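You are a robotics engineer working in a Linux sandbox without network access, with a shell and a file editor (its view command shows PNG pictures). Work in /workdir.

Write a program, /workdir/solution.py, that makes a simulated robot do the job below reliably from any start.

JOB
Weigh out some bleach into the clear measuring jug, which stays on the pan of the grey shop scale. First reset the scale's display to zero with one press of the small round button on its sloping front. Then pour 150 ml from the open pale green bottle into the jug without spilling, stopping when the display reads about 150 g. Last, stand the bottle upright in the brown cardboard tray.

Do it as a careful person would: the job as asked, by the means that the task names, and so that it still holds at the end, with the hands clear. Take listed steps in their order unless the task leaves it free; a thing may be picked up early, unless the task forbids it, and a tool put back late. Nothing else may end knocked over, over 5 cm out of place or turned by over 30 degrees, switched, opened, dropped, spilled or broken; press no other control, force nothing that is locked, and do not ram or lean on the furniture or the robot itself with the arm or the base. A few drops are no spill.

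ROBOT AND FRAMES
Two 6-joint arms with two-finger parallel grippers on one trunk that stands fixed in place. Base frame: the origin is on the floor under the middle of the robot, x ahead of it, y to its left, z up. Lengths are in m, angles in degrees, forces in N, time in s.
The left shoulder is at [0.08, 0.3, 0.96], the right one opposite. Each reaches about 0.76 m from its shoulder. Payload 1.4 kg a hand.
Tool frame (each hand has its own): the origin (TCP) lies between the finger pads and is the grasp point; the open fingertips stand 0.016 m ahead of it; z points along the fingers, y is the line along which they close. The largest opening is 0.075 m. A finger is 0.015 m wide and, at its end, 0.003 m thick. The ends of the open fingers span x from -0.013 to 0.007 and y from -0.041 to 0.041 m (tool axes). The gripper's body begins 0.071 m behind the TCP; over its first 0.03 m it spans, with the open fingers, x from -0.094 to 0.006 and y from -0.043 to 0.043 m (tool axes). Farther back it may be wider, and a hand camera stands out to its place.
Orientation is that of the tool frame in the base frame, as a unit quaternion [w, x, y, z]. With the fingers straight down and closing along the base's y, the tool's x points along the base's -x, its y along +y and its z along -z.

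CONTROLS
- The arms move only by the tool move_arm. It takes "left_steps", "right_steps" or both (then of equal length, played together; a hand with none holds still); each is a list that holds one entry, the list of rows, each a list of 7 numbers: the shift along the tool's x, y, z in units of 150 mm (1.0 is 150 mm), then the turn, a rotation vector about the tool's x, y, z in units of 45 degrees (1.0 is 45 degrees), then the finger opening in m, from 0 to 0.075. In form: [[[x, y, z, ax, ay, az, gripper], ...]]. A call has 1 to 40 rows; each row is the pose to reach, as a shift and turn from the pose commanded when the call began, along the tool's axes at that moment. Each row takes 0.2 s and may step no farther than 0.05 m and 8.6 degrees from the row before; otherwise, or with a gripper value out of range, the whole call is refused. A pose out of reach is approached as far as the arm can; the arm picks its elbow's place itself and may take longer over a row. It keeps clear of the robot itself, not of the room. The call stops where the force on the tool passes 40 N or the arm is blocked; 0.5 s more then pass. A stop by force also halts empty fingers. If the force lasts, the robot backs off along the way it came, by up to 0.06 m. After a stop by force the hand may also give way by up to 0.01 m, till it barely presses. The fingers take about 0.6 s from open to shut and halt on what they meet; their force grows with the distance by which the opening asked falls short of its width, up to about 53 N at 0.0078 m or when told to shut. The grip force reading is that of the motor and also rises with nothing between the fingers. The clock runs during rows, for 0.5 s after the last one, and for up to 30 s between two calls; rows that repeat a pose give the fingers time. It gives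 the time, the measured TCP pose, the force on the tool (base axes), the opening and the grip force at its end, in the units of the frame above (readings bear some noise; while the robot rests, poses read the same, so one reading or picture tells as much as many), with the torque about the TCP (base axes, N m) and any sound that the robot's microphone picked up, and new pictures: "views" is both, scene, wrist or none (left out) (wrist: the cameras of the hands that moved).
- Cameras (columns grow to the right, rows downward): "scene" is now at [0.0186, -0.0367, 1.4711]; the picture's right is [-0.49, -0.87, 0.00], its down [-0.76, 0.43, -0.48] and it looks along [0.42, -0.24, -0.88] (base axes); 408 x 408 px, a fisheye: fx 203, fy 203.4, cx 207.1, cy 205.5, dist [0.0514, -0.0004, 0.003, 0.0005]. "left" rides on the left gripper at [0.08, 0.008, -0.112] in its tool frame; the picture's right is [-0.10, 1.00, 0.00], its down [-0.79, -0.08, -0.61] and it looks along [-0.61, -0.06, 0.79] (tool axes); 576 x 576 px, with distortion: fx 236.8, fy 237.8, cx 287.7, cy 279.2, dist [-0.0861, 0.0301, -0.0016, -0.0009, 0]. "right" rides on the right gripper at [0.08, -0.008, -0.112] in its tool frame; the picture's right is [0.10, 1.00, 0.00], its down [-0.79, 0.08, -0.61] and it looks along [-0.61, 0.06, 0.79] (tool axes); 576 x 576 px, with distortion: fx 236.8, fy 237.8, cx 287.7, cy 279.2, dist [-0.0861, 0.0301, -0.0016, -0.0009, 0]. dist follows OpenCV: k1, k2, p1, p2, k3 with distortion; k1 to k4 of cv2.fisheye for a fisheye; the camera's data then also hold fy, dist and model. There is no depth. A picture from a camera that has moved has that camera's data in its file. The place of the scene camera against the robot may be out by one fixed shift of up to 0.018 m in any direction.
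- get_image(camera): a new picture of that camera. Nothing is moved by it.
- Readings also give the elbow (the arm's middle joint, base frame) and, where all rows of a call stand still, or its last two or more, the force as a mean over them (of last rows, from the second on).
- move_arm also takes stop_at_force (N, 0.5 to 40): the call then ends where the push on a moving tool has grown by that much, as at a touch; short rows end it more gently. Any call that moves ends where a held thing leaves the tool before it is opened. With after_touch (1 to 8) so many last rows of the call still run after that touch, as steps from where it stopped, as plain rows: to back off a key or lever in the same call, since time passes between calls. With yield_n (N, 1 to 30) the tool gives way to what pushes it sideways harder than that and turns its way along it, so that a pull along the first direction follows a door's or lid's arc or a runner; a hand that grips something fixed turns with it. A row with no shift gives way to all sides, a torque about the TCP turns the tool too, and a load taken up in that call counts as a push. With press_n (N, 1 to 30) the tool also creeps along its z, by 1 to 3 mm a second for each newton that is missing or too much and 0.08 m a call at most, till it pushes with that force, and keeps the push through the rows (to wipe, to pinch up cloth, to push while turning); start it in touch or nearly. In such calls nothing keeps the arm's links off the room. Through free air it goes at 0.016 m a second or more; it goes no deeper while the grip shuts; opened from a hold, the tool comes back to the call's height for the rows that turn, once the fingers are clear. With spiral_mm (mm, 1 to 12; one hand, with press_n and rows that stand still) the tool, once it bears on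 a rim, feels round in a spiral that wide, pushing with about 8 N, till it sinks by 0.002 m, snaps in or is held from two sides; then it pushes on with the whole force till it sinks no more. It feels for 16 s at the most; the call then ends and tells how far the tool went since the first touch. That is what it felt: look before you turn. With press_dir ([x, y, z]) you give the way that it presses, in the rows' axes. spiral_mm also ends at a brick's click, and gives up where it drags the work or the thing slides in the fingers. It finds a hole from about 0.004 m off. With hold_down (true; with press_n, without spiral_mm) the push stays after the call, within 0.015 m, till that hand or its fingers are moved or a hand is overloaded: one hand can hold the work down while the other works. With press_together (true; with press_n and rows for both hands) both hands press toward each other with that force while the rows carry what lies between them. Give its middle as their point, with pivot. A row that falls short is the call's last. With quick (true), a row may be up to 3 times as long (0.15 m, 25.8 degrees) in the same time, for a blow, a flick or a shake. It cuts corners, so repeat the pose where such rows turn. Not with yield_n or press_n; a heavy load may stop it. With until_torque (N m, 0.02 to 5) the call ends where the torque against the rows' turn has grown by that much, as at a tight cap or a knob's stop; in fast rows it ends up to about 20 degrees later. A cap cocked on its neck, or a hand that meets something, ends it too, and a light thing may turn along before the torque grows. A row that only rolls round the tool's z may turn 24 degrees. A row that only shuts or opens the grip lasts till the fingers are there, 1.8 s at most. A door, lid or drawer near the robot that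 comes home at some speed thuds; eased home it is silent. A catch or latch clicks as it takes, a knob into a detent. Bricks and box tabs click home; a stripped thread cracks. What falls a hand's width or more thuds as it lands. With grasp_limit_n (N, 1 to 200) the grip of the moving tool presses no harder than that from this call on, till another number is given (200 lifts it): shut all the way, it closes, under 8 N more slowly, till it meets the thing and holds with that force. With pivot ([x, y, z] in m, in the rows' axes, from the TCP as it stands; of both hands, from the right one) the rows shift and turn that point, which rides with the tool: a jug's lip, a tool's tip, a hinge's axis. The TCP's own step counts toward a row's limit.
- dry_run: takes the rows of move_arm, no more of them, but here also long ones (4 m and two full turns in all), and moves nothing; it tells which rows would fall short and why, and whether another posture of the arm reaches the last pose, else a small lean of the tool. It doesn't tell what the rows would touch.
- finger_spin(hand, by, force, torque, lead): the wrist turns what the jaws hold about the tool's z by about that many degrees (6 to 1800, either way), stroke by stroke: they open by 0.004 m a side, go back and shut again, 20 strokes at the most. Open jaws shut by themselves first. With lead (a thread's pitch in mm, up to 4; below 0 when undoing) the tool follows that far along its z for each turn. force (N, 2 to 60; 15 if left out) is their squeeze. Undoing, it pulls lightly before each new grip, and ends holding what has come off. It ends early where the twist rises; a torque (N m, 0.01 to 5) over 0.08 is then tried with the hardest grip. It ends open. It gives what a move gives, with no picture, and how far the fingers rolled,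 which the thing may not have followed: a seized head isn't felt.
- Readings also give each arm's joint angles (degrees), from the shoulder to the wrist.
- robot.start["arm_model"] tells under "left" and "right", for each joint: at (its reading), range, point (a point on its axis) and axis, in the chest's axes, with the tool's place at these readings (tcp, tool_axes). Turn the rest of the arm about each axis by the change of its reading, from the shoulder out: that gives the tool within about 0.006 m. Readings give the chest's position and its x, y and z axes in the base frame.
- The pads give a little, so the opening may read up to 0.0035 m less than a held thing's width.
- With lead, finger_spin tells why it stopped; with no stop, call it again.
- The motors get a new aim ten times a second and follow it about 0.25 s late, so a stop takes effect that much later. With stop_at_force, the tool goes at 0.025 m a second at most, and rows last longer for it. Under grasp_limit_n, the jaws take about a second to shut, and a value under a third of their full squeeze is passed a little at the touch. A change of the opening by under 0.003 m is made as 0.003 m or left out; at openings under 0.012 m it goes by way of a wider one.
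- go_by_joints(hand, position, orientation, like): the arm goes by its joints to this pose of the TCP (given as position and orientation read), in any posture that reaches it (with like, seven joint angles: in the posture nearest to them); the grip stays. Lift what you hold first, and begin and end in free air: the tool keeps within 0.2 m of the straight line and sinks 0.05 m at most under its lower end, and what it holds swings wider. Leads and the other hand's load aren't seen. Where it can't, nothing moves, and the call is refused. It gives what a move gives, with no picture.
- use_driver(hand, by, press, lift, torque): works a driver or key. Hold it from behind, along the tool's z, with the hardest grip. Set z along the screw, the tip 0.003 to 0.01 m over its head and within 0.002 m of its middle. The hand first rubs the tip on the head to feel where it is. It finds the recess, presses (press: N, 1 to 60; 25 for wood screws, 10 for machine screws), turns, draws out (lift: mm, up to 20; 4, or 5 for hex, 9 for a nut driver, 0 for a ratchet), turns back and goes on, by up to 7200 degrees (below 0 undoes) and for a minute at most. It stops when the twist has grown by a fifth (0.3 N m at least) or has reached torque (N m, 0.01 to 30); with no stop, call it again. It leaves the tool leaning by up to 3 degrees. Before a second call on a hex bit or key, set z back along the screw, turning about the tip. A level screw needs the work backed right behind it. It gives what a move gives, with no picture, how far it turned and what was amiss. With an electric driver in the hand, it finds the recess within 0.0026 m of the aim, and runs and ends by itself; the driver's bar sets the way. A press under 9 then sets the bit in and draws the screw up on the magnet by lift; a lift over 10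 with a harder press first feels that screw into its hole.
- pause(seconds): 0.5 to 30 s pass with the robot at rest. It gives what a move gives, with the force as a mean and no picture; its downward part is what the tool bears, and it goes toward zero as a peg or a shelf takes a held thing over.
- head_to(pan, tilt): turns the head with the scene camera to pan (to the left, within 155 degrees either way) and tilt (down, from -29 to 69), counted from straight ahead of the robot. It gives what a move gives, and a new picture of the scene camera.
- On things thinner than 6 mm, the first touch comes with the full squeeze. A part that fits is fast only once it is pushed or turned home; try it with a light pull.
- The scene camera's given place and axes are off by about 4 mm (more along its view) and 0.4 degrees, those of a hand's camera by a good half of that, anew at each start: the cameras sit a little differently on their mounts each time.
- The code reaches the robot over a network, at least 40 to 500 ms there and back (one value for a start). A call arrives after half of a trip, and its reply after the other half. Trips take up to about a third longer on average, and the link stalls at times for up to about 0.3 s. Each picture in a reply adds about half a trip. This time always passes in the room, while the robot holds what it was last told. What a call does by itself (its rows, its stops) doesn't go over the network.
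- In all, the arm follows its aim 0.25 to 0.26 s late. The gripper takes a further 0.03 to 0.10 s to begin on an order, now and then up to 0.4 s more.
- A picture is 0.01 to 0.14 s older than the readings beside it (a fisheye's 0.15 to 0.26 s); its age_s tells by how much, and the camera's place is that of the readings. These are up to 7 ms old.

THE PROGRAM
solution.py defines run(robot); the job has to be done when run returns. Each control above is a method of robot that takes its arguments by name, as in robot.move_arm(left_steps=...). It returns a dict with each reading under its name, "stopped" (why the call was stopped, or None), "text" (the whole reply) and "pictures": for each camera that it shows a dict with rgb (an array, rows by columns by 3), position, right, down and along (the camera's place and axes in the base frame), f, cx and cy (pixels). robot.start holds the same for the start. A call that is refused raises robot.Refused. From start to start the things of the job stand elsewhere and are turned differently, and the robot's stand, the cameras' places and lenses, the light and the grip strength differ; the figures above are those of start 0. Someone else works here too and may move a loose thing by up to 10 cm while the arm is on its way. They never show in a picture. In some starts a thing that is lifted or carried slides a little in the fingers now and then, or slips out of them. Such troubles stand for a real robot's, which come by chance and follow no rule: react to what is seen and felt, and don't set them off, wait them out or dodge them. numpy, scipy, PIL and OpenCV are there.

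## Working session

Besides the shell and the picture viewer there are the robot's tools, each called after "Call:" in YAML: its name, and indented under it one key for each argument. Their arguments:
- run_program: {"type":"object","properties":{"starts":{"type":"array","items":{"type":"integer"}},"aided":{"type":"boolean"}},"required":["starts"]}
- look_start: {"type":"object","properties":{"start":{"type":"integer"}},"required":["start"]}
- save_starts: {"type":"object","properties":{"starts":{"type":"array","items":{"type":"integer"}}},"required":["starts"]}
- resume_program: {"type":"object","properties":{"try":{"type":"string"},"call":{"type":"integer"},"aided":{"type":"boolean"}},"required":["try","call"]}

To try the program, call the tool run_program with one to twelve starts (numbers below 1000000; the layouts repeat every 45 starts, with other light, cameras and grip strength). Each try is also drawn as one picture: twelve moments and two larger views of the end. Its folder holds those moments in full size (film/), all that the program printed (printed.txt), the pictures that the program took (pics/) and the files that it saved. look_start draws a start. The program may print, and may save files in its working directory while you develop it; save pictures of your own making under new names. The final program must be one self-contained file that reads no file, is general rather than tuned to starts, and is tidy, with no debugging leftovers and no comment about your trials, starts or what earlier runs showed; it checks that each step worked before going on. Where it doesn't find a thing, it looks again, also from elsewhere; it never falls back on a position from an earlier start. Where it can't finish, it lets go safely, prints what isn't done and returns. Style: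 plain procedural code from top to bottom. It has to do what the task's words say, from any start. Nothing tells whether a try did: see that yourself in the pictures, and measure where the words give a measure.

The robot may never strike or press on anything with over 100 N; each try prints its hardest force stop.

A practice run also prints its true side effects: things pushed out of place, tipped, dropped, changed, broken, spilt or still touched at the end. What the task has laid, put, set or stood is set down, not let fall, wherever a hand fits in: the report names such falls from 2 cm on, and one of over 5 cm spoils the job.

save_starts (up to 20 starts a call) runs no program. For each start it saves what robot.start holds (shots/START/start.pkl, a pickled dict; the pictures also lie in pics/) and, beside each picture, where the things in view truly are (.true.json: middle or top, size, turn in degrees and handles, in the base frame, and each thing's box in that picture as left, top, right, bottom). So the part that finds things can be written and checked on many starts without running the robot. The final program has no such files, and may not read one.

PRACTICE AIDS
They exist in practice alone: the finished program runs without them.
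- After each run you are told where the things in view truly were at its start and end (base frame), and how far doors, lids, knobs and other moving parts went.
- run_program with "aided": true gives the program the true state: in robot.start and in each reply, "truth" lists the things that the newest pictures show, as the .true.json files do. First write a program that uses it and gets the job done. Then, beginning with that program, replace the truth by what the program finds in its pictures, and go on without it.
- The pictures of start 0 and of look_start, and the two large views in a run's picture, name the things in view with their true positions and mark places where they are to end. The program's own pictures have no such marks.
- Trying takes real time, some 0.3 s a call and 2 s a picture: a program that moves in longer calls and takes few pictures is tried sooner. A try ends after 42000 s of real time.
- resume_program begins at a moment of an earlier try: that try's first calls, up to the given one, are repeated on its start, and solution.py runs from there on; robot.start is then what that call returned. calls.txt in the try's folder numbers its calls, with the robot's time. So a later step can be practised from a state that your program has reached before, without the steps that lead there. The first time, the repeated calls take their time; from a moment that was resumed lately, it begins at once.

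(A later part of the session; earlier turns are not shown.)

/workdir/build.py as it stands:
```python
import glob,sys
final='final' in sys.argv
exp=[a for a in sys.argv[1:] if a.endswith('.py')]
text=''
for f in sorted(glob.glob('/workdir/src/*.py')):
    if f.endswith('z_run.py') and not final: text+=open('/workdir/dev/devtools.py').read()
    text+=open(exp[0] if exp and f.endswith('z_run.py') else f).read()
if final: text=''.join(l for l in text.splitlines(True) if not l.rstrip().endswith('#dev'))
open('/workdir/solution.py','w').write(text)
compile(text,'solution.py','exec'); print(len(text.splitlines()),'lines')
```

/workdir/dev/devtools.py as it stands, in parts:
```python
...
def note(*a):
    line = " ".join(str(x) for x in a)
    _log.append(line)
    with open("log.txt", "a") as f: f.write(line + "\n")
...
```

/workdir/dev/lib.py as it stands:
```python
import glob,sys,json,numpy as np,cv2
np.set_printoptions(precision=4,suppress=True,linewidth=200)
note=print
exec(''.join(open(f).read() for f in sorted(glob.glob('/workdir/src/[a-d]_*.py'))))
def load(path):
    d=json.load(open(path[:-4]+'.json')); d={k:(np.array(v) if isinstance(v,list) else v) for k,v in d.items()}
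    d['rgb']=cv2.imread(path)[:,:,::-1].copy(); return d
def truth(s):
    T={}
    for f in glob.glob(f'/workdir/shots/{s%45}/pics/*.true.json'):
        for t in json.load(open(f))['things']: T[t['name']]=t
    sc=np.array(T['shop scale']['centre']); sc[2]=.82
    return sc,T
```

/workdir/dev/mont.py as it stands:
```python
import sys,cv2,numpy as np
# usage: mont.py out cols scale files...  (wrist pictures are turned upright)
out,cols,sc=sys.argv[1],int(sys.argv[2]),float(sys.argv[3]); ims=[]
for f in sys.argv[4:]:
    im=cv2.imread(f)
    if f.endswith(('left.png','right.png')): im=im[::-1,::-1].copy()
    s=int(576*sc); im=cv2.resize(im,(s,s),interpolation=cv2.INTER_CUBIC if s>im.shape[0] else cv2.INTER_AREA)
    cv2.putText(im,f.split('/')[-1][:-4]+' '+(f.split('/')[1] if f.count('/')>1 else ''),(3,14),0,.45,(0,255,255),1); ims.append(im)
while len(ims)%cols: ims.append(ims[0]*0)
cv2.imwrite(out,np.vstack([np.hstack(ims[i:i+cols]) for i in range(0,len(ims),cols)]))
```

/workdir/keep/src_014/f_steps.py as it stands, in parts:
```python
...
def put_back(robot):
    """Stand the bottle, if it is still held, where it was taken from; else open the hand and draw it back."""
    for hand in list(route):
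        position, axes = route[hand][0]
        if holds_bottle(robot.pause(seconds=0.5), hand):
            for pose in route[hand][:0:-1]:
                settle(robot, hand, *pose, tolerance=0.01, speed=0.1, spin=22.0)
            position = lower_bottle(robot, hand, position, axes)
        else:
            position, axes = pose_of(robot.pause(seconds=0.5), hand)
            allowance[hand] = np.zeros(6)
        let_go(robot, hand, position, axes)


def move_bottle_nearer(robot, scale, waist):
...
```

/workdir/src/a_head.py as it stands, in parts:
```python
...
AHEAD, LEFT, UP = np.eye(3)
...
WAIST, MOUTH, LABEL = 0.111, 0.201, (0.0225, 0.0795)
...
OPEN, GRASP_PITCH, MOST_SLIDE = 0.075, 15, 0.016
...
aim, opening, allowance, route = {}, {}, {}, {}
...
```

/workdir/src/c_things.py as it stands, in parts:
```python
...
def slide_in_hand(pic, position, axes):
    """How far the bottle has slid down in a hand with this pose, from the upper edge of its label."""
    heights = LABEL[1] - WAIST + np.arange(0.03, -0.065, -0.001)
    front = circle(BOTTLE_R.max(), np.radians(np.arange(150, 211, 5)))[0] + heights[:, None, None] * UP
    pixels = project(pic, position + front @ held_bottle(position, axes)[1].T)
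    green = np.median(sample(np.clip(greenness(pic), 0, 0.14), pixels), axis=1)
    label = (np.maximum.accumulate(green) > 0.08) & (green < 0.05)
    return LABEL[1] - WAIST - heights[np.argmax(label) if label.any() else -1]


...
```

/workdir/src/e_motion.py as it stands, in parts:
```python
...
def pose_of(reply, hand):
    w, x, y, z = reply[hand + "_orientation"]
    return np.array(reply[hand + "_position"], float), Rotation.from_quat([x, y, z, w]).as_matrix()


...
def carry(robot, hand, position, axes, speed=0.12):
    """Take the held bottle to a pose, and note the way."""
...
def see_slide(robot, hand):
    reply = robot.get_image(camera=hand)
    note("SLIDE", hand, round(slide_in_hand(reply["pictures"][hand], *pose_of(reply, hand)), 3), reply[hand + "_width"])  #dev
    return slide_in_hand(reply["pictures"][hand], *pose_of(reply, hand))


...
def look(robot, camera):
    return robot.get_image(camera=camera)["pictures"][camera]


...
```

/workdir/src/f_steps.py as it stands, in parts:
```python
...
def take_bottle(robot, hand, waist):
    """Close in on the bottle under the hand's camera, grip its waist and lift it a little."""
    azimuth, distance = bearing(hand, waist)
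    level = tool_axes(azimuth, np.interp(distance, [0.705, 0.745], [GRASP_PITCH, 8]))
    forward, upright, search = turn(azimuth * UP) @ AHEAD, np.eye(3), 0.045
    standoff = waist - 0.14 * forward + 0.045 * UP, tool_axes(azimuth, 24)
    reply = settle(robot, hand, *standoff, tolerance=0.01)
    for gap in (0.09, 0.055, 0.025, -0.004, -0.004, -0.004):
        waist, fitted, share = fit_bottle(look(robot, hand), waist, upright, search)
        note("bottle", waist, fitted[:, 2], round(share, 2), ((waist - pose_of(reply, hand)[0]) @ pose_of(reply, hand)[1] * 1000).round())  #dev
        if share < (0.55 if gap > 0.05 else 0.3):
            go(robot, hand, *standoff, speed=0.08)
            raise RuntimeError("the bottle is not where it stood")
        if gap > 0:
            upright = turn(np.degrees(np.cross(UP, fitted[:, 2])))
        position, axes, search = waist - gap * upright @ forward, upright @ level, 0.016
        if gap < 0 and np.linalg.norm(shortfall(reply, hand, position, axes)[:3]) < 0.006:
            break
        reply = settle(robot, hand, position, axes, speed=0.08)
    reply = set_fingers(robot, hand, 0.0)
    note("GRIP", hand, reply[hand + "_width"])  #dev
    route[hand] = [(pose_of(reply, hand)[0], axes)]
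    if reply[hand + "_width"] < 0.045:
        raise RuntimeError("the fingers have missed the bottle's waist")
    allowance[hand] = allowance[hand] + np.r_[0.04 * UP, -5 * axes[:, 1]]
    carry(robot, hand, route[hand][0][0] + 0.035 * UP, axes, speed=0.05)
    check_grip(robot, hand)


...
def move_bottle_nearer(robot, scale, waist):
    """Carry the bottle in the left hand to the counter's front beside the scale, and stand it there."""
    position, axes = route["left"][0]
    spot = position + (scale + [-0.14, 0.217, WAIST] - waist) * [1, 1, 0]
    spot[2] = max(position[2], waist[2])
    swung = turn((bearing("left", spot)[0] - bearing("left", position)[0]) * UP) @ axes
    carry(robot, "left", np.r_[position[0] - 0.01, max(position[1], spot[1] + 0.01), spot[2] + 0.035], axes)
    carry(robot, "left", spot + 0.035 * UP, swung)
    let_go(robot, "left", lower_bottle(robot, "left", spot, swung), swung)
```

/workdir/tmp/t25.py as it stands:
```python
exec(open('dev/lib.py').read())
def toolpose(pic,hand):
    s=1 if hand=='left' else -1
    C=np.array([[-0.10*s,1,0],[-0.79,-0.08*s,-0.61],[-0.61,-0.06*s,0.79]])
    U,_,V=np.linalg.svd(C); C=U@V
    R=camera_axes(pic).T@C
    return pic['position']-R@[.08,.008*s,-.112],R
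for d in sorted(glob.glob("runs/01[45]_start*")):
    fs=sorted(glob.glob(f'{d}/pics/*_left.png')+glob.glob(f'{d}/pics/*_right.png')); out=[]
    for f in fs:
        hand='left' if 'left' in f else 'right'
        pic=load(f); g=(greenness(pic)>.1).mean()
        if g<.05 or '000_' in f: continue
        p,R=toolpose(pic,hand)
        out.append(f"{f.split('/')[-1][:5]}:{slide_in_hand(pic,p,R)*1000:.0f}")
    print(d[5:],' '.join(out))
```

```bash
cd /workdir && awk '/WAIST/{f=1} f{print}' runs/016_start32/log.txt | cut -c1-250; for s in 8 14 18 34 28; do grep "^bottle \[\|GRIP" runs/016_start$s/log.txt | tail -3 | cut -c1-100; done; ls runs/016_start32/pics runs/016_start32/film | tr '\n' ' '
```

```text
WAIST [0.086 0.268 0.111]
30 l t 56.5 p [0.637 0.204 0.979] q [0.54, 0.067, 0.838, -0.045] lag [-3.  4. -1.] [-0.1  0.4  0.5] al [0. 0. 0. 0. 0. 0.] F [-5.  2.  0.] w 0.0749  
bottle [0.77  0.166 0.917] [-0.016 -0.031  0.999] 0.78 [ -0. -16. 151.]
32 l t 59.9 p [0.681 0.183 0.923] q [0.641, 0.074, 0.763, -0.043] lag [-1.  2.  8.] [-0.2 -0.2  0.1] al [0. 0. 0. 0. 0. 0.] F [-0. -0.  3.] w 0.0749  
33 l t 61.2 p [0.681 0.181 0.913] q [0.638, 0.076, 0.765, -0.043] lag [-1.  2.  4.] [-0.3  0.1 -0. ] al [ 0. -2. -7.  0.  0. -0.] F [-2.  1.  1.] w 0.0749  
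bottle [0.776 0.165 0.917] [ 0.084 -0.063  0.994] 0.93 [-21.  -0.  94.]
35 l t 63.9 p [0.723 0.174 0.922] q [0.603, 0.082, 0.793, -0.034] lag [-0.  2.  7.] [-0.5 -0.6  0.1] al [ 0. -2. -7.  0.  0. -0.] F [-10.   2.  -1.] w 0.0749  
bottle [0.777 0.165 0.921] [ 0.074 -0.062  0.995] 0.92 [-13.  -0.  53.]
37 l t 66.1 p [0.752 0.168 0.922] q [0.607, 0.083, 0.79, -0.033] lag [-1.  0.  6.] [-0.3 -0.7  0.1] al [ 0. -2. -7.  0.  0. -0.] F [-10.   2.   1.] w 0.0749  
bottle [0.777 0.165 0.923] [ 0.067 -0.06   0.996] 0.84 [-7.  2. 25.]
   TRUTH yellow-stickered bleach bottle [0.778, 0.166, 0.921] tilt 0 yaw 97.0 {'foot_top_z': [0.82, 1.021]}
39 l t 68.4 p [0.782 0.163 0.924] q [0.609, 0.082, 0.789, -0.032] lag [0. 0. 9.] [-0.3 -0.9  0.2] al [ 0. -2. -7.  0.  0. -0.] F [-13.   3.  -0.] w 0.0749  
bottle [0.783 0.163 0.925] [ 0.063 -0.062  0.996] 0.61 [-1.  0.  1.]
   TRUTH yellow-stickered bleach bottle [0.778, 0.163, 0.921] tilt 1 yaw 96.0 {'foot_top_z': [0.82, 1.022]}
41 l t 71.3 p [0.782 0.163 0.926] q [0.608, 0.083, 0.789, -0.031] lag [ 0.  0. 10.] [-0.1 -0.8  0.2] al [ 0. -2. -7.  0.  0. -0.] F [-7.  2.  1.] w 0.0616  
GRIP left 0.0616
   TRUTH yellow-stickered bleach bottle [0.768, 0.163, 0.922] tilt 3 yaw 94.0 {'foot_top_z': [0.819, 1.024]}
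42 l t 75.4 p [0.774 0.164 0.935] q [0.584, 0.089, 0.806, -0.032] lag [ -8.   3. -58.] [ 1.4  7.4 -0.1] al [ 0. -2. 33. -1. -5. -0.] F [ 7. -0. -5.] w 0.0623  
CLAMP 6.184963458444326e-05
   TRUTH yellow-stickered bleach bottle [0.79, 0.157, 0.921] tilt 0 yaw 87.0 {'foot_top_z': [0.82, 1.021]}
43 l t 77.7 p [0.788 0.162 1.009] q [0.642, 0.08, 0.762, -0.036] lag [-2.  2. -7.] [ 0.3  1.6 -0.1] al [ 8. -3. 56. -1. -7.  0.] F [ 3. -2.  0.] w 0.0236 stopped in row 4 (left hand): the held thing left the tool; the commanded pose is now the measur
bottle [0.647 0.308 0.92 ] [ 0.093 -0.007  0.996] 0.86 [-5.  2. 27.]
bottle [0.649 0.309 0.922] [ 0.094 -0.011  0.995] 0.51 [ 2.  2. -2.]
GRIP left 0.0611
bottle [0.574 0.195 0.943] [0.017 0.04  0.999] 0.82 [-3.  0. 27.]
bottle [0.575 0.194 0.942] [0.005 0.045 0.999] 0.62 [ 4.  0. -1.]
GRIP left 0.0606
bottle [0.491 0.319 0.948] [-0.006 -0.039  0.999] 0.88 [-9. -3. 27.]
bottle [0.492 0.318 0.946] [-0.016 -0.038  0.999] 0.59 [ 2. -2. -0.]
GRIP left 0.06
bottle [0.548 0.332 0.927] [0.073 0.047 0.996] 0.92 [-4. -2. 25.]
bottle [0.548 0.332 0.928] [0.064 0.046 0.997] 0.57 [ 0.  0. -5.]
GRIP left 0.0597
bottle [0.514 0.208 0.929] [0.086 0.018 0.996] 0.83 [-8.  2. 24.]
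bottle [0.513 0.209 0.931] [0.083 0.012 0.997] 0.56 [ 1.  2. -4.]
GRIP right 0.0592
runs/016_start32/film: 00_0s.png 01_5s.png 02_16s.png 03_22s.png 04_28s.png 05_33s.png 06_50s.png 07_51s.png 08_57s.png 09_62s.png 10_75s.png 11_80s.png  runs/016_start32/pics: 000_left.json 000_left.png 000_right.json 000_right.png 000_scene.json 000_scene.png 002_scene.json 002_scene.png 005_left.json 005_left.png 009_right.json 009_right.png 012_right.json 012_right.png 016_right.json 016_right.png 031_left.json 031_left.png 033_left.json 033_left.png 036_scene.json 036_scene.png 039_left.json 039_left.png 042_left.json 042_left.png 045_left.json 045_left.png 047_left.json 047_left.png 050_left.json 050_left.png 056_left.json 056_left.png 
```

```bash
cd /workdir && P=runs/016_start32; python3 dev/mont.py tmp/a.png 2 1 $P/pics/050_left.png $P/pics/056_left.png $P/film/10_75s.png $P/film/11_80s.png
```

```text
(no output)
```

View /workdir/tmp/a.png

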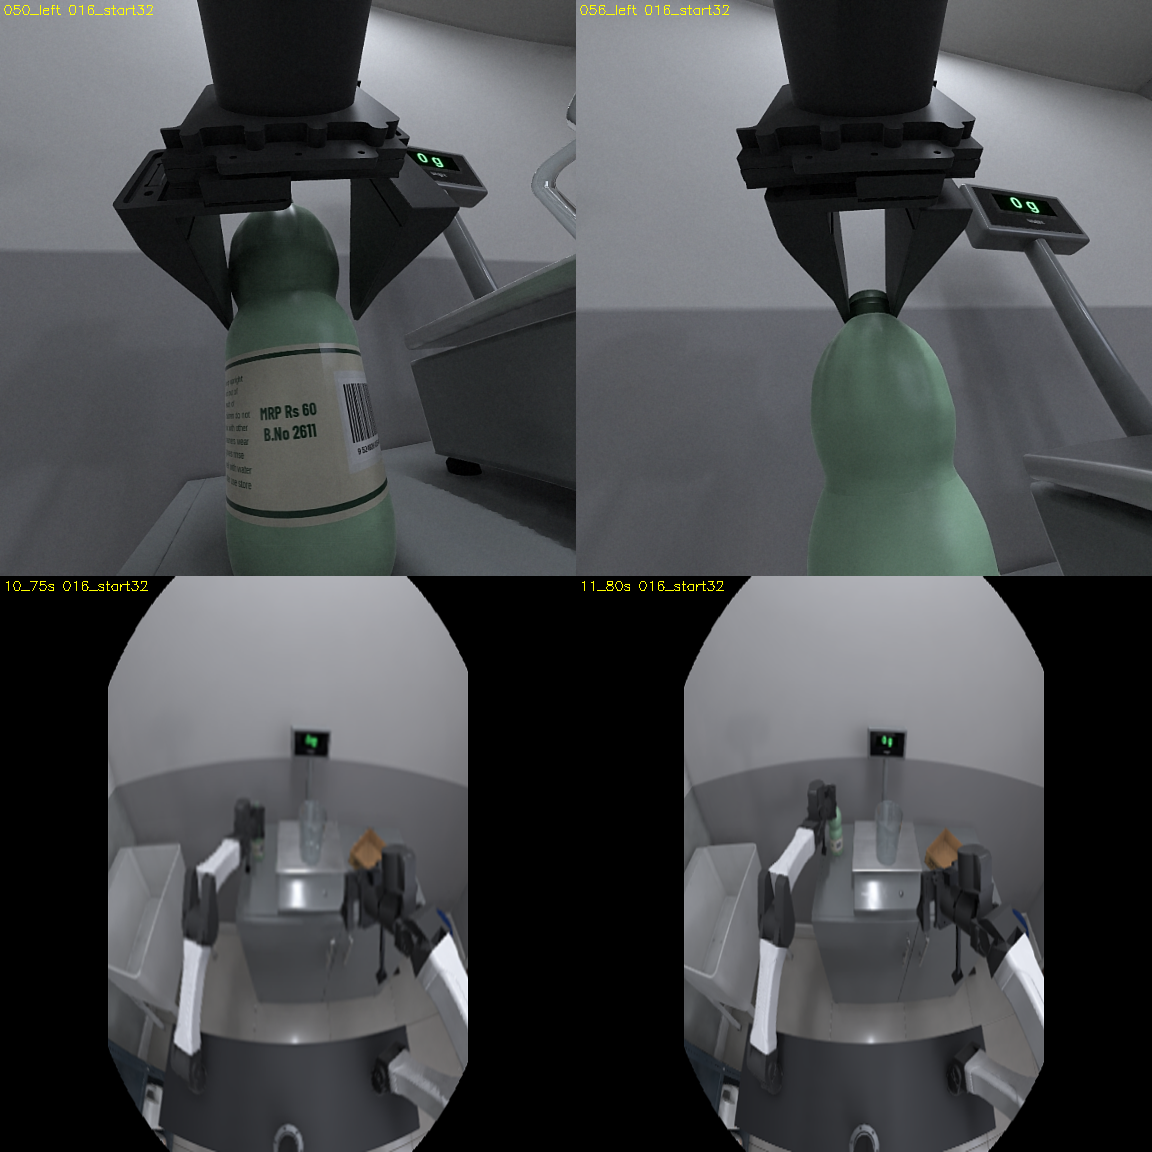

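```bash
cd /workdir && cat > dev/edit.py <<'EOF'
def sub(path, old, new):
    path='/workdir/src/'+path; s=open(path).read(); assert s.count(old)==1,(path,old,s.count(old)); open(path,'w').write(s.replace(old,new))
EOF
python3 - <<'EOF'
exec(open('dev/edit.py').read())
sub('e_motion.py','''    reply = robot.get_image(camera=hand)
    note("SLIDE", hand, round(slide_in_hand(reply["pictures"][hand], *pose_of(reply, hand)), 3), reply[hand + "_width"])  #dev
    return slide_in_hand(reply["pictures"][hand], *pose_of(reply, hand))
''','''    position, axes = pose_of(robot.pause(seconds=0.5), hand)
    slide = slide_in_hand(look(robot, hand), position, axes)
    note("SLIDE", hand, round(slide, 3))  #dev
    return slide
''')
sub('c_things.py','np.arange(0.03, -0.065, -0.001)','np.arange(0.03, WAIST - MOUTH, -0.001)')
sub('f_steps.py','np.interp(distance, [0.705, 0.745], [GRASP_PITCH, 8])','np.interp(distance, [0.71, 0.76], [GRASP_PITCH, 5])')
sub('f_steps.py','''    carry(robot, hand, route[hand][0][0] + 0.035 * UP, axes, speed=0.05)
''','''    nearer = np.interp(distance, [0.69, 0.73], [0, 0.015]) * forward
    carry(robot, hand, route[hand][0][0] + 0.035 * UP - nearer, axes, speed=0.05)
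''')
sub('f_steps.py','np.r_[position[0] - 0.01, max(','np.r_[position[0] - 0.015, max(')
EOF
python3 build.py; python3 - <<'EOF'
import os; os.chdir('/workdir')
exec(open('tmp/t25.py').read().split('for d in')[0])
pic=load('runs/016_start32/pics/056_left.png'); print(slide_in_hand(pic,*toolpose(pic,'left')))
EOF
```

```text
989 lines
0.0890000000000001
```

Call:
resume_program:
  try: "016_start32"
  call: 1
  aided: true

```text
start 32: the program ran to its end; ended at 399 s after 260 calls; force stops 0; side effects: none; picture: runs/017_start32/film.png
truly, at the start (base frame, m): yellow-stickered bleach bottle middle [0.773, 0.168, 0.92], turned 105.0 degrees; measuring jug middle [0.675, -0.1, 0.997], turned 0.0 degrees; bleach tray middle [0.682, -0.496, 0.85], turned -141.0 degrees; shop scale middle [0.69, -0.1, 1.03], turned -90.0 degrees
truly, at the end (base frame, m): yellow-stickered bleach bottle middle [0.621, -0.491, 0.924], turned 47.0 degrees; measuring jug middle [0.675, -0.1, 0.997], turned 0.0 degrees; bleach tray middle [0.682, -0.496, 0.85], turned -141.0 degrees
truly, parts that move: shop scale tare button slides from 0 (shut) to 2 (open) mm: -0 at the start, -0 to 1.8 on the way, -0 at the end
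Taking the bottle anew, since the bottle has slid in the fingers.
The display shows 150 g.
The job is done.
GRIP left 0.0619 | GRIP left 0.0616 | GRIP right 0.0608 | WEIGHED 150 | INSIDE 0.066 slides [42, 42, -5, 1, 1, 0, 0, -1, -4, -4]
```

```bash
cd /workdir; awk '/GRIP left/{f=1} f{print} /GRIP right/{exit}' runs/017_start32/log.txt | sed 's/ q \[[^]]*\]//' | cut -c1-150 | head -48; grep "POUR\|WEIGHED" runs/017_start32/log.txt | awk '$1=="WEIGHED"{printf "=> %s | ", $2} $1=="POUR" && $7>0 {if(!t0)t0=$3; printf "%.1f/%.1f/%d ", $3-t0, $5, $7}'
```

```text
GRIP left 0.0619
   TRUTH yellow-stickered bleach bottle [0.756, 0.168, 0.921] tilt 1 yaw 93.0 {'foot_top_z': [0.82, 1.022]}
41 l t 75.5 p [0.763 0.168 0.946] lag [ -5.   0. -46.] [1.4 5.8 0.1] al [-0.  1. 31. -1. -5.  0.] F [ 7. -0. -4.] w 0.0619  
42 l t 77.7 p [0.769 0.169 0.968] lag [ -5.   2. -38.] [1.5 5.1 0. ] al [ 5. -0. 45. -1. -6. -0.] F [ 5. -2. -4.] w 0.0612  
SLIDE left 0.042
SLIDE left 0.042
   TRUTH yellow-stickered bleach bottle [0.773, 0.164, 0.921] tilt 0 yaw 91.0 {'foot_top_z': [0.82, 1.021]}
48 l t 85.0 p [0.781 0.166 0.971] lag [ -6.   2. -27.] [1.4 4.6 0. ] al [ 5. -0. 30. -1. -6. -0.] F [-13.   2.  -4.] w 0.0608  
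49 l t 86.3 p [0.782 0.166 0.973] lag [ -3.   2. -17.] [0.9 2.9 0. ] al [ 3. -0. 22. -1. -3. -0.] F [ 9. -1. -0.] w 0.0608  
50 l t 87.8 p [0.782 0.165 0.972] lag [ -3.   1. -10.] [ 0.8  1.8 -0. ] al [ 2. -0. 14. -1. -2. -0.] F [-15.   4.  -3.] w 0.0608  
   TRUTH yellow-stickered bleach bottle [0.777, 0.163, 0.921] tilt 0 yaw 91.0 {'foot_top_z': [0.82, 1.021]}
51 l t 89.2 p [0.783 0.165 0.971] lag [-0.  0. -3.] [0.5 0.3 0. ] al [ 1. -0.  6. -0. -1. -0.] F [-6.  0. -0.] w 0.0608  
52 l t 90.5 p [0.784 0.164 0.972] lag [ 1. -0.  6.] [ 0.3 -0.8 -0.1] al [ 0. -0. -2. -0. -0. -0.] F [-0.  1. -1.] w 0.0608  
53 l t 92.0 p [0.784 0.165 0.971] lag [ 2.  1. 13.] [ 0.1 -1.3  0. ] al [  0.   0. -10.  -0.  -0.  -0.] F [-1.  0. -0.] w 0.0608  
STALL left [0.002 0.001 0.003]
CLAMP 0.0016777689623909131
54 l t 93.3 p [0.783 0.165 0.972] lag [ 0. -1.  5.] [ 0.3 -0.4 -0.2] al [-2.  0. -0.  0.  0.  0.] F [-17.   3.  -1.] w 0.0608  
55 l t 95.5 p [0.783 0.165 0.972] lag [ 0. -1.  5.] [ 0.3 -0.6 -0.2] al [-2.  0. -0.  0.  0.  0.] F [-0. -0. -1.] w 0.0749  
CLAMP 0.009434374759437536
56 l t 97.6 p [0.752 0.171 0.964] lag [ 3. -1. -9.] [ 0.1  0.2 -0.3] al [-10.   2.  -3.   0.   0.   0.] F [13. -2.  0.] w 0.0749  
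57 l t 99.6 p [0.706 0.178 0.988] lag [ 2. -1. -5.] [ 0.2  0.6 -0.4] al [-10.   2.  -3.   0.   0.   0.] F [ 8. -0.  1.] w 0.0749  
58 l t 101.3 p [0.66  0.184 1.056] lag [ 5. -2. -2.] [ 0.1 -0.6 -0.5] al [-10.   2.  -3.   0.   0.   0.] F [11. -2.  2.] w 0.0749  
59 l t 106.4 p [0.333 0.449 1.082] lag [ 3. -1.  2.] [ 0.4 -0.7  0. ] al [0. 0. 0. 0. 0. 0.] F [-1. -0. -3.] w 0.0749  
60 l t 107.5 p [0.333 0.449 1.082] lag [ 3. -1.  2.] [ 0.3 -0.7 -0.1] al [0. 0. 0. 0. 0. 0.] F [ 0.  0. -1.] w 0.0749  
bottle in scene [0.778 0.17  0.935] 0.62
WAIST [0.086 0.262 0.111]
62 l t 114.1 p [0.64  0.197 0.984] lag [-1.  1.  4.] [-0.1 -0.3  0.5] al [0. 0. 0. 0. 0. 0.] F [-6.  2. -1.] w 0.0749  
bottle [0.773 0.161 0.917] [-0.011 -0.032  0.999] 0.75 [  6. -12. 153.]
64 l t 117.5 p [0.684 0.177 0.922] lag [-0. -0.  6.] [ 0.  -0.2 -0.2] al [0. 0. 0. 0. 0. 0.] F [-3.  1. -0.] w 0.0749  
65 l t 118.7 p [0.685 0.177 0.917] lag [ 0. -0.  7.] [ 0.1 -0.4 -0.4] al [ 0.  0. -6. -0.  0.  0.] F [-5.  1.  2.] w 0.0749  
bottle [0.779 0.16  0.918] [ 0.078 -0.063  0.995] 0.93 [-18.   0.  95.]
67 l t 121.2 p [0.726 0.169 0.926] lag [ 0. -1.  9.] [-0.3 -1.  -0.3] al [ 0.  0. -6. -0.  0.  0.] F [-8.  2.  1.] w 0.0749  
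bottle [0.779 0.16  0.921] [ 0.074 -0.061  0.995] 0.93 [-10.   1.  53.]
69 l t 123.4 p [0.756 0.163 0.928] lag [ 1. -2. 11.] [-0.1 -0.7 -0.3] al [ 0.  0. -6. -0.  0.  0.] F [-10.   3.  -0.] w 0.0749  
70 l t 124.6 p [0.756 0.164 0.928] lag [ 3. -3. 15.] [-0.4 -1.4 -0.3] al [ -1.   2. -10.   0.   1.   0.] F [0. 0. 2.] w 0.0749  
71 l t 125.7 p [0.756 0.165 0.924] lag [ 4. -3. 15.] [-0.6 -1.7 -0.3] al [ -3.   3. -15.   0.   1.   0.] F [0. 0. 1.] w 0.0749  
bottle [0.78  0.162 0.923] [ 0.064 -0.059  0.996] 0.86 [-6.  2. 24.]
73 l t 128.0 p [0.783 0.163 0.92 ] lag [ 1. -1. 11.] [-0.1 -1.3  0. ] al [ -3.   3. -15.   0.   1.   0.] F [-18.   3.   1.] w 0.0749  
bottle [0.785 0.163 0.926] [ 0.07  -0.063  0.996] 0.56 [-7.  0.  0.]
   TRUTH yellow-stickered bleach bottle [0.78, 0.162, 0.92] tilt 0 yaw 83.0 {'foot_top_z': [0.82, 1.021]}
75 l t 130.0 p [0.786 0.162 0.922] lag [ 1. -3. 11.] [ 0.  -1.1 -0.1] al [ -3.   3. -15.   0.   1.   0.] F [-17.   4.   0.] w 0.0749  
bottle [0.784 0.163 0.928] [ 0.068 -0.067  0.995] 0.53 [-5.  1. -4.]
77 l t 131.8 p [0.786 0.163 0.922] lag [ 1. -2.  9.] [-0.  -1.1  0. ] al [ -3.   3. -15.   0.   1.   0.] F [-10.   2.  -0.] w 0.0749  
78 l t 132.9 p [0.788 0.163 0.926] lag [ 1. -2.  9.] [ 0.2 -0.7  0.2] al [ -1.   2. -10.   0.   1.   0.] F [-10.   2.   0.] w 0.0749  
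79 l t 135.1 p [0.788 0.163 0.927] lag [ 1. -2.  9.] [ 0.1 -0.7  0.1] al [ -1.   2. -10.   0.   1.   0.] F [-3.  1.  1.] w 0.0616  
GRIP left 0.0616
   TRUTH yellow-stickered bleach bottle [0.751, 0.165, 0.932] tilt 4 yaw 82.0 {'foot_top_z': [0.829, 1.035]}
80 l t 138.5 p [0.763 0.166 0.936] lag [ -9.  -2. -56.] [ 1.5  7.7 -0. ] al [-1.  2. 30. -1. -4. -0.] F [18. -4. -4.] w 0.0616  
0.0/90.8/15 1.9/92.0/35 3.9/93.2/60 5.6/94.0/80 7.5/94.5/100 9.3/94.7/110 11.2/94.8/125 13.0/94.9/135 14.9/94.8/140 16.7/94.7/145 18.6/94.7/145 20.5/94.8/150 => 150 | 
```

Call:
run_program:
  starts: [8,14,18,34,28,43]
  aided: true

```text
start 8: the program ran to its end; ended at 430 s after 339 calls; force stops 0; side effects: none; picture: runs/018_start8/film.png
truly, at the start (base frame, m): shop scale tare button middle [0.546, -0.06, 0.884], slid to -0.0 (shut 0.0, open 0.002); yellow-stickered bleach bottle middle [0.641, 0.303, 0.92], turned 148.0 degrees; measuring jug middle [0.675, 0.0, 0.997], turned 0.0 degrees; bleach tray middle [0.786, -0.405, 0.85], turned -71.0 degrees; shop scale middle [0.69, 0.0, 1.03], turned -90.0 degrees
truly, at the end (base frame, m): yellow-stickered bleach bottle middle [0.729, -0.326, 0.924], turned 102.0 degrees; measuring jug middle [0.675, 0.0, 0.997], turned 0.0 degrees; tray top [0.786, -0.405, 0.824], turned -71.0 degrees
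truly, parts that move: shop scale tare button slides from 0 (shut) to 2 (open) mm: -0 at the start, -0 to 1.6 on the way, -0 at the end
Taking the bottle anew, since the jug or the bottle's mouth is not to be seen.
The display shows 150 g.
The job is done.
GRIP left 0.0611 | GRIP right 0.0611 | GRIP right 0.0603 | WEIGHED 145 | WEIGHED 150 | INSIDE 0.065 slides [4, 5, 5, 10, 10, 10, 7, 7, 7, 6, 7, 7, 7, 6]

start 14: the program ran to its end; ended at 256 s after 214 calls; force stops 0; side effects: none; picture: runs/018_start14/film.png
truly, at the start (base frame, m): yellow-stickered bleach bottle middle [0.578, 0.193, 0.92], turned -105.0 degrees; measuring jug middle [0.625, -0.1, 0.997], turned 0.0 degrees; bleach tray middle [0.601, -0.525, 0.85], turned 88.0 degrees; shop scale middle [0.64, -0.1, 1.03], turned -90.0 degrees; bleach cap middle [0.8, 0.17, 0.83], turned 0.0 degrees
truly, at the end (base frame, m): yellow-stickered bleach bottle middle [0.604, -0.466, 0.924], turned -172.0 degrees; measuring jug middle [0.625, -0.1, 0.997], turned 0.0 degrees; tray top [0.601, -0.525, 0.824], turned 87.0 degrees; bleach tray middle [0.601, -0.525, 0.85], turned 87.0 degrees
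truly, parts that move: shop scale tare button slides from 0 (shut) to 2 (open) mm: -0 at the start, -0 to 1.7 on the way, -0 at the end
The display shows 150 g.
The job is done.
GRIP left 0.0607 | GRIP right 0.0614 | WEIGHED 150 | INSIDE 0.094 slides [5, 4, 4, 4, 4, 1, 1, 0]

start 18: the program ran to its end; ended at 252 s after 228 calls; force stops 0; side effects: none; picture: runs/018_start18/film.png
truly, at the start (base frame, m): shop scale tare button middle [0.496, -0.06, 0.884], slid to -0.0 (shut 0.0, open 0.002); yellow-stickered bleach bottle middle [0.502, 0.318, 0.92], turned -169.0 degrees; measuring jug middle [0.625, 0.0, 0.997], turned 0.0 degrees; tray top [0.701, -0.391, 0.824], turned -77.0 degrees; bleach tray middle [0.701, -0.391, 0.85], turned -77.0 degrees; shop scale middle [0.64, 0.0, 1.03], turned -90.0 degrees; right grey cupboard door middle [0.457, -0.399, 0.451], turned to 0.0 degrees (shut 0.0, open 108.0)
truly, at the end (base frame, m): yellow-stickered bleach bottle middle [0.68, -0.324, 0.924], turned 132.0 degrees; measuring jug middle [0.625, 0.0, 0.997], turned 0.0 degrees; tray top [0.701, -0.391, 0.824], turned -77.0 degrees; bleach tray middle [0.701, -0.391, 0.85], turned -77.0 degrees
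truly, parts that move: shop scale tare button slides from 0 (shut) to 2 (open) mm: -0 at the start, -0 to 1.5 on the way, -0 at the end; right grey cupboard door turns from 0 (shut) to 108 (open) degrees: 0 at the start, 0 to 0 on the way, 0 at the end
The display shows 150 g.
The job is done.
GRIP left 0.0597 | GRIP right 0.0603 | WEIGHED 150 | INSIDE 0.083 slides [2, 2, 2, 3, 2, 1, 1, -1, -1]

start 34: the program ran to its end; ended at 262 s after 227 calls; force stops 0; side effects: none; picture: runs/018_start34/film.png
truly, at the start (base frame, m): shop scale tare button middle [0.496, -0.01, 0.884], slid to -0.0 (shut 0.0, open 0.002); yellow-stickered bleach bottle middle [0.539, 0.333, 0.92], turned -98.0 degrees; measuring jug middle [0.625, 0.05, 0.997], turned 0.0 degrees; tray top [0.704, -0.373, 0.824], turned 27.0 degrees; bleach tray middle [0.704, -0.373, 0.85], turned 27.0 degrees; shop scale middle [0.64, 0.05, 1.03], turned -90.0 degrees; right grey cupboard door middle [0.457, -0.349, 0.451], turned to 0.0 degrees (shut 0.0, open 108.0)
truly, at the end (base frame, m): yellow-stickered bleach bottle middle [0.727, -0.343, 0.924], turned -146.0 degrees; measuring jug middle [0.625, 0.05, 0.997], turned 0.0 degrees; tray top [0.704, -0.373, 0.824], turned 27.0 degrees; bleach tray middle [0.704, -0.373, 0.85], turned 27.0 degrees
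truly, parts that move: shop scale tare button slides from 0 (shut) to 2 (open) mm: -0 at the start, -0 to 1.9 on the way, -0 at the end; right grey cupboard door turns from 0 (shut) to 108 (open) degrees: 0 at the start, 0 to 0 on the way, 0 at the end
The display shows 150 g.
The job is done.
GRIP left 0.0597 | GRIP right 0.0604 | WEIGHED 150 | INSIDE 0.092 slides [5, 5, 6, 3, 3, 3, 3, -4, -5]

start 28: the program ran to its end; ended at 197 s after 189 calls; force stops 0; side effects: none; picture: runs/018_start28/film.png
truly, at the start (base frame, m): shop scale tare button middle [0.496, -0.11, 0.884], slid to -0.0 (shut 0.0, open 0.002); yellow-stickered bleach bottle middle [0.509, 0.205, 0.92], turned 145.0 degrees; measuring jug middle [0.625, -0.05, 0.997], turned 0.0 degrees; tray top [0.727, -0.402, 0.824], turned -110.0 degrees; bleach tray middle [0.727, -0.402, 0.85], turned -110.0 degrees; shop scale middle [0.64, -0.05, 1.03], turned -90.0 degrees
truly, at the end (base frame, m): yellow-stickered bleach bottle middle [0.707, -0.444, 0.924], turned 80.0 degrees; measuring jug middle [0.625, -0.05, 0.997], turned 0.0 degrees; tray top [0.727, -0.402, 0.824], turned -110.0 degrees
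truly, parts that move: shop scale tare button slides from 0 (shut) to 2 (open) mm: -0 at the start, -0 to 1.2 on the way, -0 at the end
The display shows 150 g.
The job is done.
GRIP right 0.059 | WEIGHED 150 | INSIDE 0.098 slides [3, 3, 5, 5, 5, 5, 5, 7]

start 43: the program ran to its end; ended at 257 s after 233 calls; force stops 0; side effects: none; picture: runs/018_start43/film.png
truly, at the start (base frame, m): shop scale tare button middle [0.496, -0.06, 0.884], slid to -0.0 (shut 0.0, open 0.002); yellow-stickered bleach bottle middle [0.6, 0.303, 0.92], turned 86.0 degrees; measuring jug middle [0.625, 0.0, 0.997], turned 0.0 degrees; tray top [0.697, -0.343, 0.824], turned 101.0 degrees; bleach tray middle [0.697, -0.343, 0.85], turned 101.0 degrees; shop scale middle [0.64, 0.0, 1.03], turned -90.0 degrees; bleach cap middle [0.8, 0.27, 0.83], turned 0.0 degrees; right grey cupboard door middle [0.457, -0.399, 0.451], turned to 0.0 degrees (shut 0.0, open 108.0)
truly, at the end (base frame, m): yellow-stickered bleach bottle middle [0.681, -0.272, 0.924], turned 28.0 degrees; measuring jug middle [0.625, 0.0, 0.997], turned 0.0 degrees; tray top [0.697, -0.343, 0.824], turned 101.0 degrees; bleach tray middle [0.697, -0.343, 0.85], turned 101.0 degrees
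truly, parts that move: shop scale tare button slides from 0 (shut) to 2 (open) mm: -0 at the start, -0 to 1 on the way, -0 at the end; right grey cupboard door turns from 0 (shut) to 108 (open) degrees: 0 at the start, 0 to 0 on the way, 0 at the end
The display shows 150 g.
The job is done.
GRIP left 0.0611 | GRIP right 0.0604 | WEIGHED 150 | INSIDE 0.077 slides [4, 3, 3, 3, 3, 3, 2, 3, 3]
```

```bash
cd /workdir; grep "^jug\|^camera\|^mouth\|^neck\|ALIGN\|watch swing\|GRIP" runs/018_start8/log.txt | cut -c1-200; python3 dev/inhand.py 018 | cut -c1-220; python3 dev/mouth.py 018 | cut -c1-200; for d in runs/01[378]_start* runs/014_start*; do echo $d $(grep "^jug\|^camera\|^mouth\|^neck" $d/log.txt | awk '{if($1=="mouth") printf "m%s/%s ", $(NF-1), $NF; else printf "%s%s ", substr($1,1,1), $NF}'); done
```

```text
watch swing [4.583 6.    2.302]
GRIP left 0.0611
GRIP right 0.0611
watch swing [4.662 6.    2.259]
jug [ 0.    -0.002  0.   ] 0.94
camera [-0.006  0.01   0.024] 0.59
mouth [-0.039 -0.022  0.005] 0.26 0.71
neck [ 0.013 -0.029 -0.005] 0.1
ALIGN 13 error [-0.039 -0.022  0.005] miss [-0.034 -0.02  -0.004] mouth-rim [ 0.008 -0.189  0.12 ] [('bottle', [0.742, -0.248, 1.1], 54, 110.0), ('ng jug', [0.675, 0.0, 0.997], 0, 0.0)]
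jug [0. 0. 0.] 0.87
camera [-0.006  0.01   0.024] 0.58
mouth [0.003 0.002 0.001] 0.22 0.74
watch swing [4.502 6.    3.804]
jug [0. 0. 0.] 0.88
camera [-0.003  0.009  0.024] 0.61
mouth [0.004 0.003 0.001] 0.23 0.73
watch swing [2.76  4.666 3.48 ]
jug [0.    0.002 0.   ] 0.86
camera [-0.009  0.018  0.027] 0.55
mouth [0.004 0.003 0.003] 0.24 0.74
watch swing [5.485 6.    3.734]
jug [ 0.002 -0.002  0.   ] 0.87
camera [-0.003  0.009  0.027] 0.65
mouth [0.004 0.003 0.001] 0.23 0.72
GRIP right 0.0603
watch swing [4.659 6.    2.855]
jug [ 0.    -0.002  0.   ] 0.92
camera [-0.006  0.01   0.024] 0.61
mouth [-0.022 -0.013 -0.017] 0.37 0.96
neck [ 0.003 -0.005  0.008] 0.47
ALIGN 13 error [-0.019 -0.018 -0.017] miss [-0.014 -0.016 -0.025] mouth-rim [ 0.028 -0.186  0.099] [('bottle', [0.747, -0.242, 1.103], 50, 120.0), ('ng jug', [0.675, 0.0, 0.997], 0, 0.0)]
jug [0.002 0.    0.   ] 0.89
camera [-0.006  0.01   0.024] 0.59
mouth [0.005 0.003 0.003] 0.37 0.97
neck [ 0.004 -0.007  0.002] 0.61
ALIGN 6 error [-0.01  -0.021 -0.014] miss [ 0.011 -0.008  0.008] mouth-rim [ 0.032 -0.1    0.133] [('bottle', [0.757, -0.152, 1.137], 53, 123.0), ('ng jug', [0.675, 0.0, 0.997], 0, 0.0)]
jug [0.004 0.004 0.   ] 0.64
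camera [-0.003  0.012  0.024] 0.52
mouth [0.007 0.005 0.001] 0.36 0.97
neck [ 0.005 -0.007 -0.004] 0.7
ALIGN 0 error [ 0.003 -0.023 -0.013] miss [ 0.012 -0.001  0.001] mouth-rim [ 0.009 -0.029  0.125] [('bottle', [0.728, -0.073, 1.126], 52, 132.0), ('ng jug', [0.675, 0.0, 0.997], 0, 0.0)]
jug [0.004 0.004 0.   ] 0.59
camera [-0.003  0.009  0.021] 0.53
mouth [-0.002 -0.002  0.   ] 0.36 0.97
neck [-0.003  0.005 -0.004] 0.65
ALIGN 0 error [-0.003 -0.02  -0.013] miss [-0.004  0.005  0.002] mouth-rim [-0.008 -0.023  0.126] [('bottle', [0.717, -0.07, 1.127], 52, 133.0), ('ng jug', [0.675, 0.0, 0.997], 0, 0.0)]
14 lean at release [0.0, 1.0] width 0.0606 0.0614 moved others {} free [([0.578, 0.193, 0.92], 0.0)]
18 lean at release [1.0, 2.0] width 0.0597 0.0603 moved others {} free [([0.502, 0.318, 0.92], 0.0), ([0.507, 0.224, 0.92], 0.0)]
28 lean at release [10.0] width 0.0573 0.059 moved others {} free [([0.509, 0.205, 0.92], 0.0), ([0.707, -0.444, 0.924], 0.0)]
34 lean at release [0.0, 5.0] width 0.0591 0.0604 moved others {} free [([0.539, 0.333, 0.92], 0.0)]
43 lean at release [0.0, 2.0] width 0.0603 0.0611 moved others {} free [([0.6, 0.303, 0.92], 0.0), ([0.501, 0.22, 0.921], 0.0)]
8 lean at release [0.0, 1.0, 4.0] width 0.0592 0.0611 moved others {} free [([0.641, 0.303, 0.92], 0.0)]
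14 seen [ -5. -23. 133.] true [-42. -73. 124.] E [ 42. -19.] | pouring [-29. -23. 103.] [-26. -20. 111.]
18 seen [ -4. -24. 130.] true [-12. -30. 121.] E [ 6. -1.] | pouring [-16. -14. 100.] [-15. -13. 107.]
28 seen [  5. -27. 124.] true [ -7. -16. 117.] E [-0.  0.] | pouring [-10.  -9. 102.] [-10.  -9. 110.]
34 seen [ -5. -28. 139.] true [ 19.  -7. 126.] E [-18.  22.] | pouring [-12. -14. 103.] [-13. -14. 108.]
43 seen [  0. -25. 132.] true [  4. -16. 124.] E [-5.  6.] | pouring [-6. -8. 99.] [ -7.  -9. 105.]
8 seen [ -8. -23. 126.] true [ -1. -11. 119.] E [-2.  5.] | pouring [ -7.  -6. 114.] [ -8.  -5. 123.]
runs/013_start17 j0.93 c0.69 m0.31/0.93 n0.77 j0.9 c0.7 m0.32/0.95 n0.81 j0.79 c0.57 m0.36/0.97 n0.79 j0.8 c0.6 m0.37/0.98 n0.78
runs/013_start2 j0.93 c0.67 m0.44/0.94 n0.81 j0.89 c0.62 m0.46/0.98 n0.78 j0.69 c0.54 m0.46/0.98 n0.76
runs/013_start33 j0.95 c0.59 m0.32/0.97 n0.73 j0.92 c0.58 m0.36/0.99 n0.73 j0.65 c0.54 m0.31/0.99 n0.79 j0.66 c0.53 m0.37/0.98 n0.75
runs/017_start32 j0.93 c0.61 m0.26/0.97 n0.78 j0.89 c0.68 m0.27/0.97 n0.79 j0.77 c0.58 m0.28/0.98 n0.81
runs/018_start14 j0.95 c0.57 m0.39/0.9 n0.78 j0.93 c0.58 m0.42/0.95 n0.78 j0.81 c0.56 m0.45/0.96 n0.76
runs/018_start18 j0.97 c0.58 m0.37/0.92 n0.78 j0.95 c0.64 m0.4/0.94 n0.78 j0.7 c0.59 m0.41/0.95 n0.77 j0.72 c0.6 m0.39/0.96 n0.69
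runs/018_start28 j0.96 c0.59 m0.31/0.86 n0.67 j0.93 c0.59 m0.27/0.89 n0.62 j0.82 c0.5 m0.3/0.95 n0.7 j0.82 c0.5 m0.3/0.97 n0.74
runs/018_start34 j0.97 c0.58 m0.37/0.84 n0.77 j0.95 c0.57 m0.37/0.93 n0.81 j0.63 c0.57 m0.39/0.95 n0.77 j0.66 c0.54 m0.4/0.94 n0.75
runs/018_start43 j0.96 c0.63 m0.35/0.91 n0.8 j0.94 c0.6 m0.32/0.95 n0.8 j0.69 c0.59 m0.34/0.97 n0.7 j0.69 c0.58 m0.34/0.98 n0.74
runs/018_start8 j0.94 c0.59 m0.26/0.71 n0.1 j0.87 c0.58 m0.22/0.74 j0.88 c0.61 m0.23/0.73 j0.86 c0.55 m0.24/0.74 j0.87 c0.65 m0.23/0.72 j0.92 c0.61 m0.37/0.96 n0.47 j0.89 c0.59 m0.37/0.97 n0.61 j0.64 c0.52 m0.36/0.97 n0.7 j0.59 c0.53 m0.36/0.97 n0.65
runs/014_start0 j0.92 c0.55 m0.35/0.83 n0.76 j0.89 c0.57 m0.33/0.88 n0.68 j0.74 c0.51 m0.36/0.95 n0.7
runs/014_start14 j0.96 c0.56 m0.48/0.92 n0.72 j0.92 c0.56 m0.44/0.95 n0.71 j0.79 c0.52 m0.43/0.98 n0.64
runs/014_start18 j0.97 c0.64 m0.33/0.87 n0.41 j0.94 c0.59 m0.33/0.9 n0.52 j0.7 c0.57 m0.36/0.94 n0.77 j0.69 c0.59 m0.4/0.9 n0.72
runs/014_start20 j0.98 c0.65 m0.38/0.8 n0.74 j0.98 c0.61 m0.45/0.89 n0.7 j0.73 c0.58 m0.44/0.92 n0.7
runs/014_start21 j0.91 c0.55 m0.4/0.8 n0.74 j0.9 c0.57 m0.4/0.89 n0.6 j0.78 c0.5 m0.42/0.94 n0.66
runs/014_start25 j0.95 c0.54 m0.33/0.82 n0.64 j0.94 c0.59 m0.35/0.86 n0.72 j0.77 c0.55 m0.39/0.89 n0.63 j0.77 c0.55 m0.39/0.92 n0.62
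runs/014_start3 j0.97 c0.6 m0.4/0.94 n0.74 j0.96 c0.59 m0.4/0.97 n0.77 j0.76 c0.55 m0.42/0.98 n0.71
runs/014_start5 j0.96 c0.63 m0.32/0.98 n0.78 j0.95 c0.59 m0.35/0.99 n0.74 j0.69 c0.65 m0.39/0.98 n0.69 j0.71 c0.54 m0.38/0.98 n0.69
runs/014_start7 j0.96 c0.59 m0.36/0.98 n0.71 j0.94 c0.65 m0.48/0.99 n0.7 j0.79 c0.62 m0.44/0.99 n0.72
runs/014_start8 j0.93 c0.59 m0.33/0.98 n0.83 j0.91 c0.58 m0.35/0.98 n0.79 j0.64 c0.5 m0.35/0.98 n0.81 j0.64 c0.52 m0.34/0.99 n0.78
```

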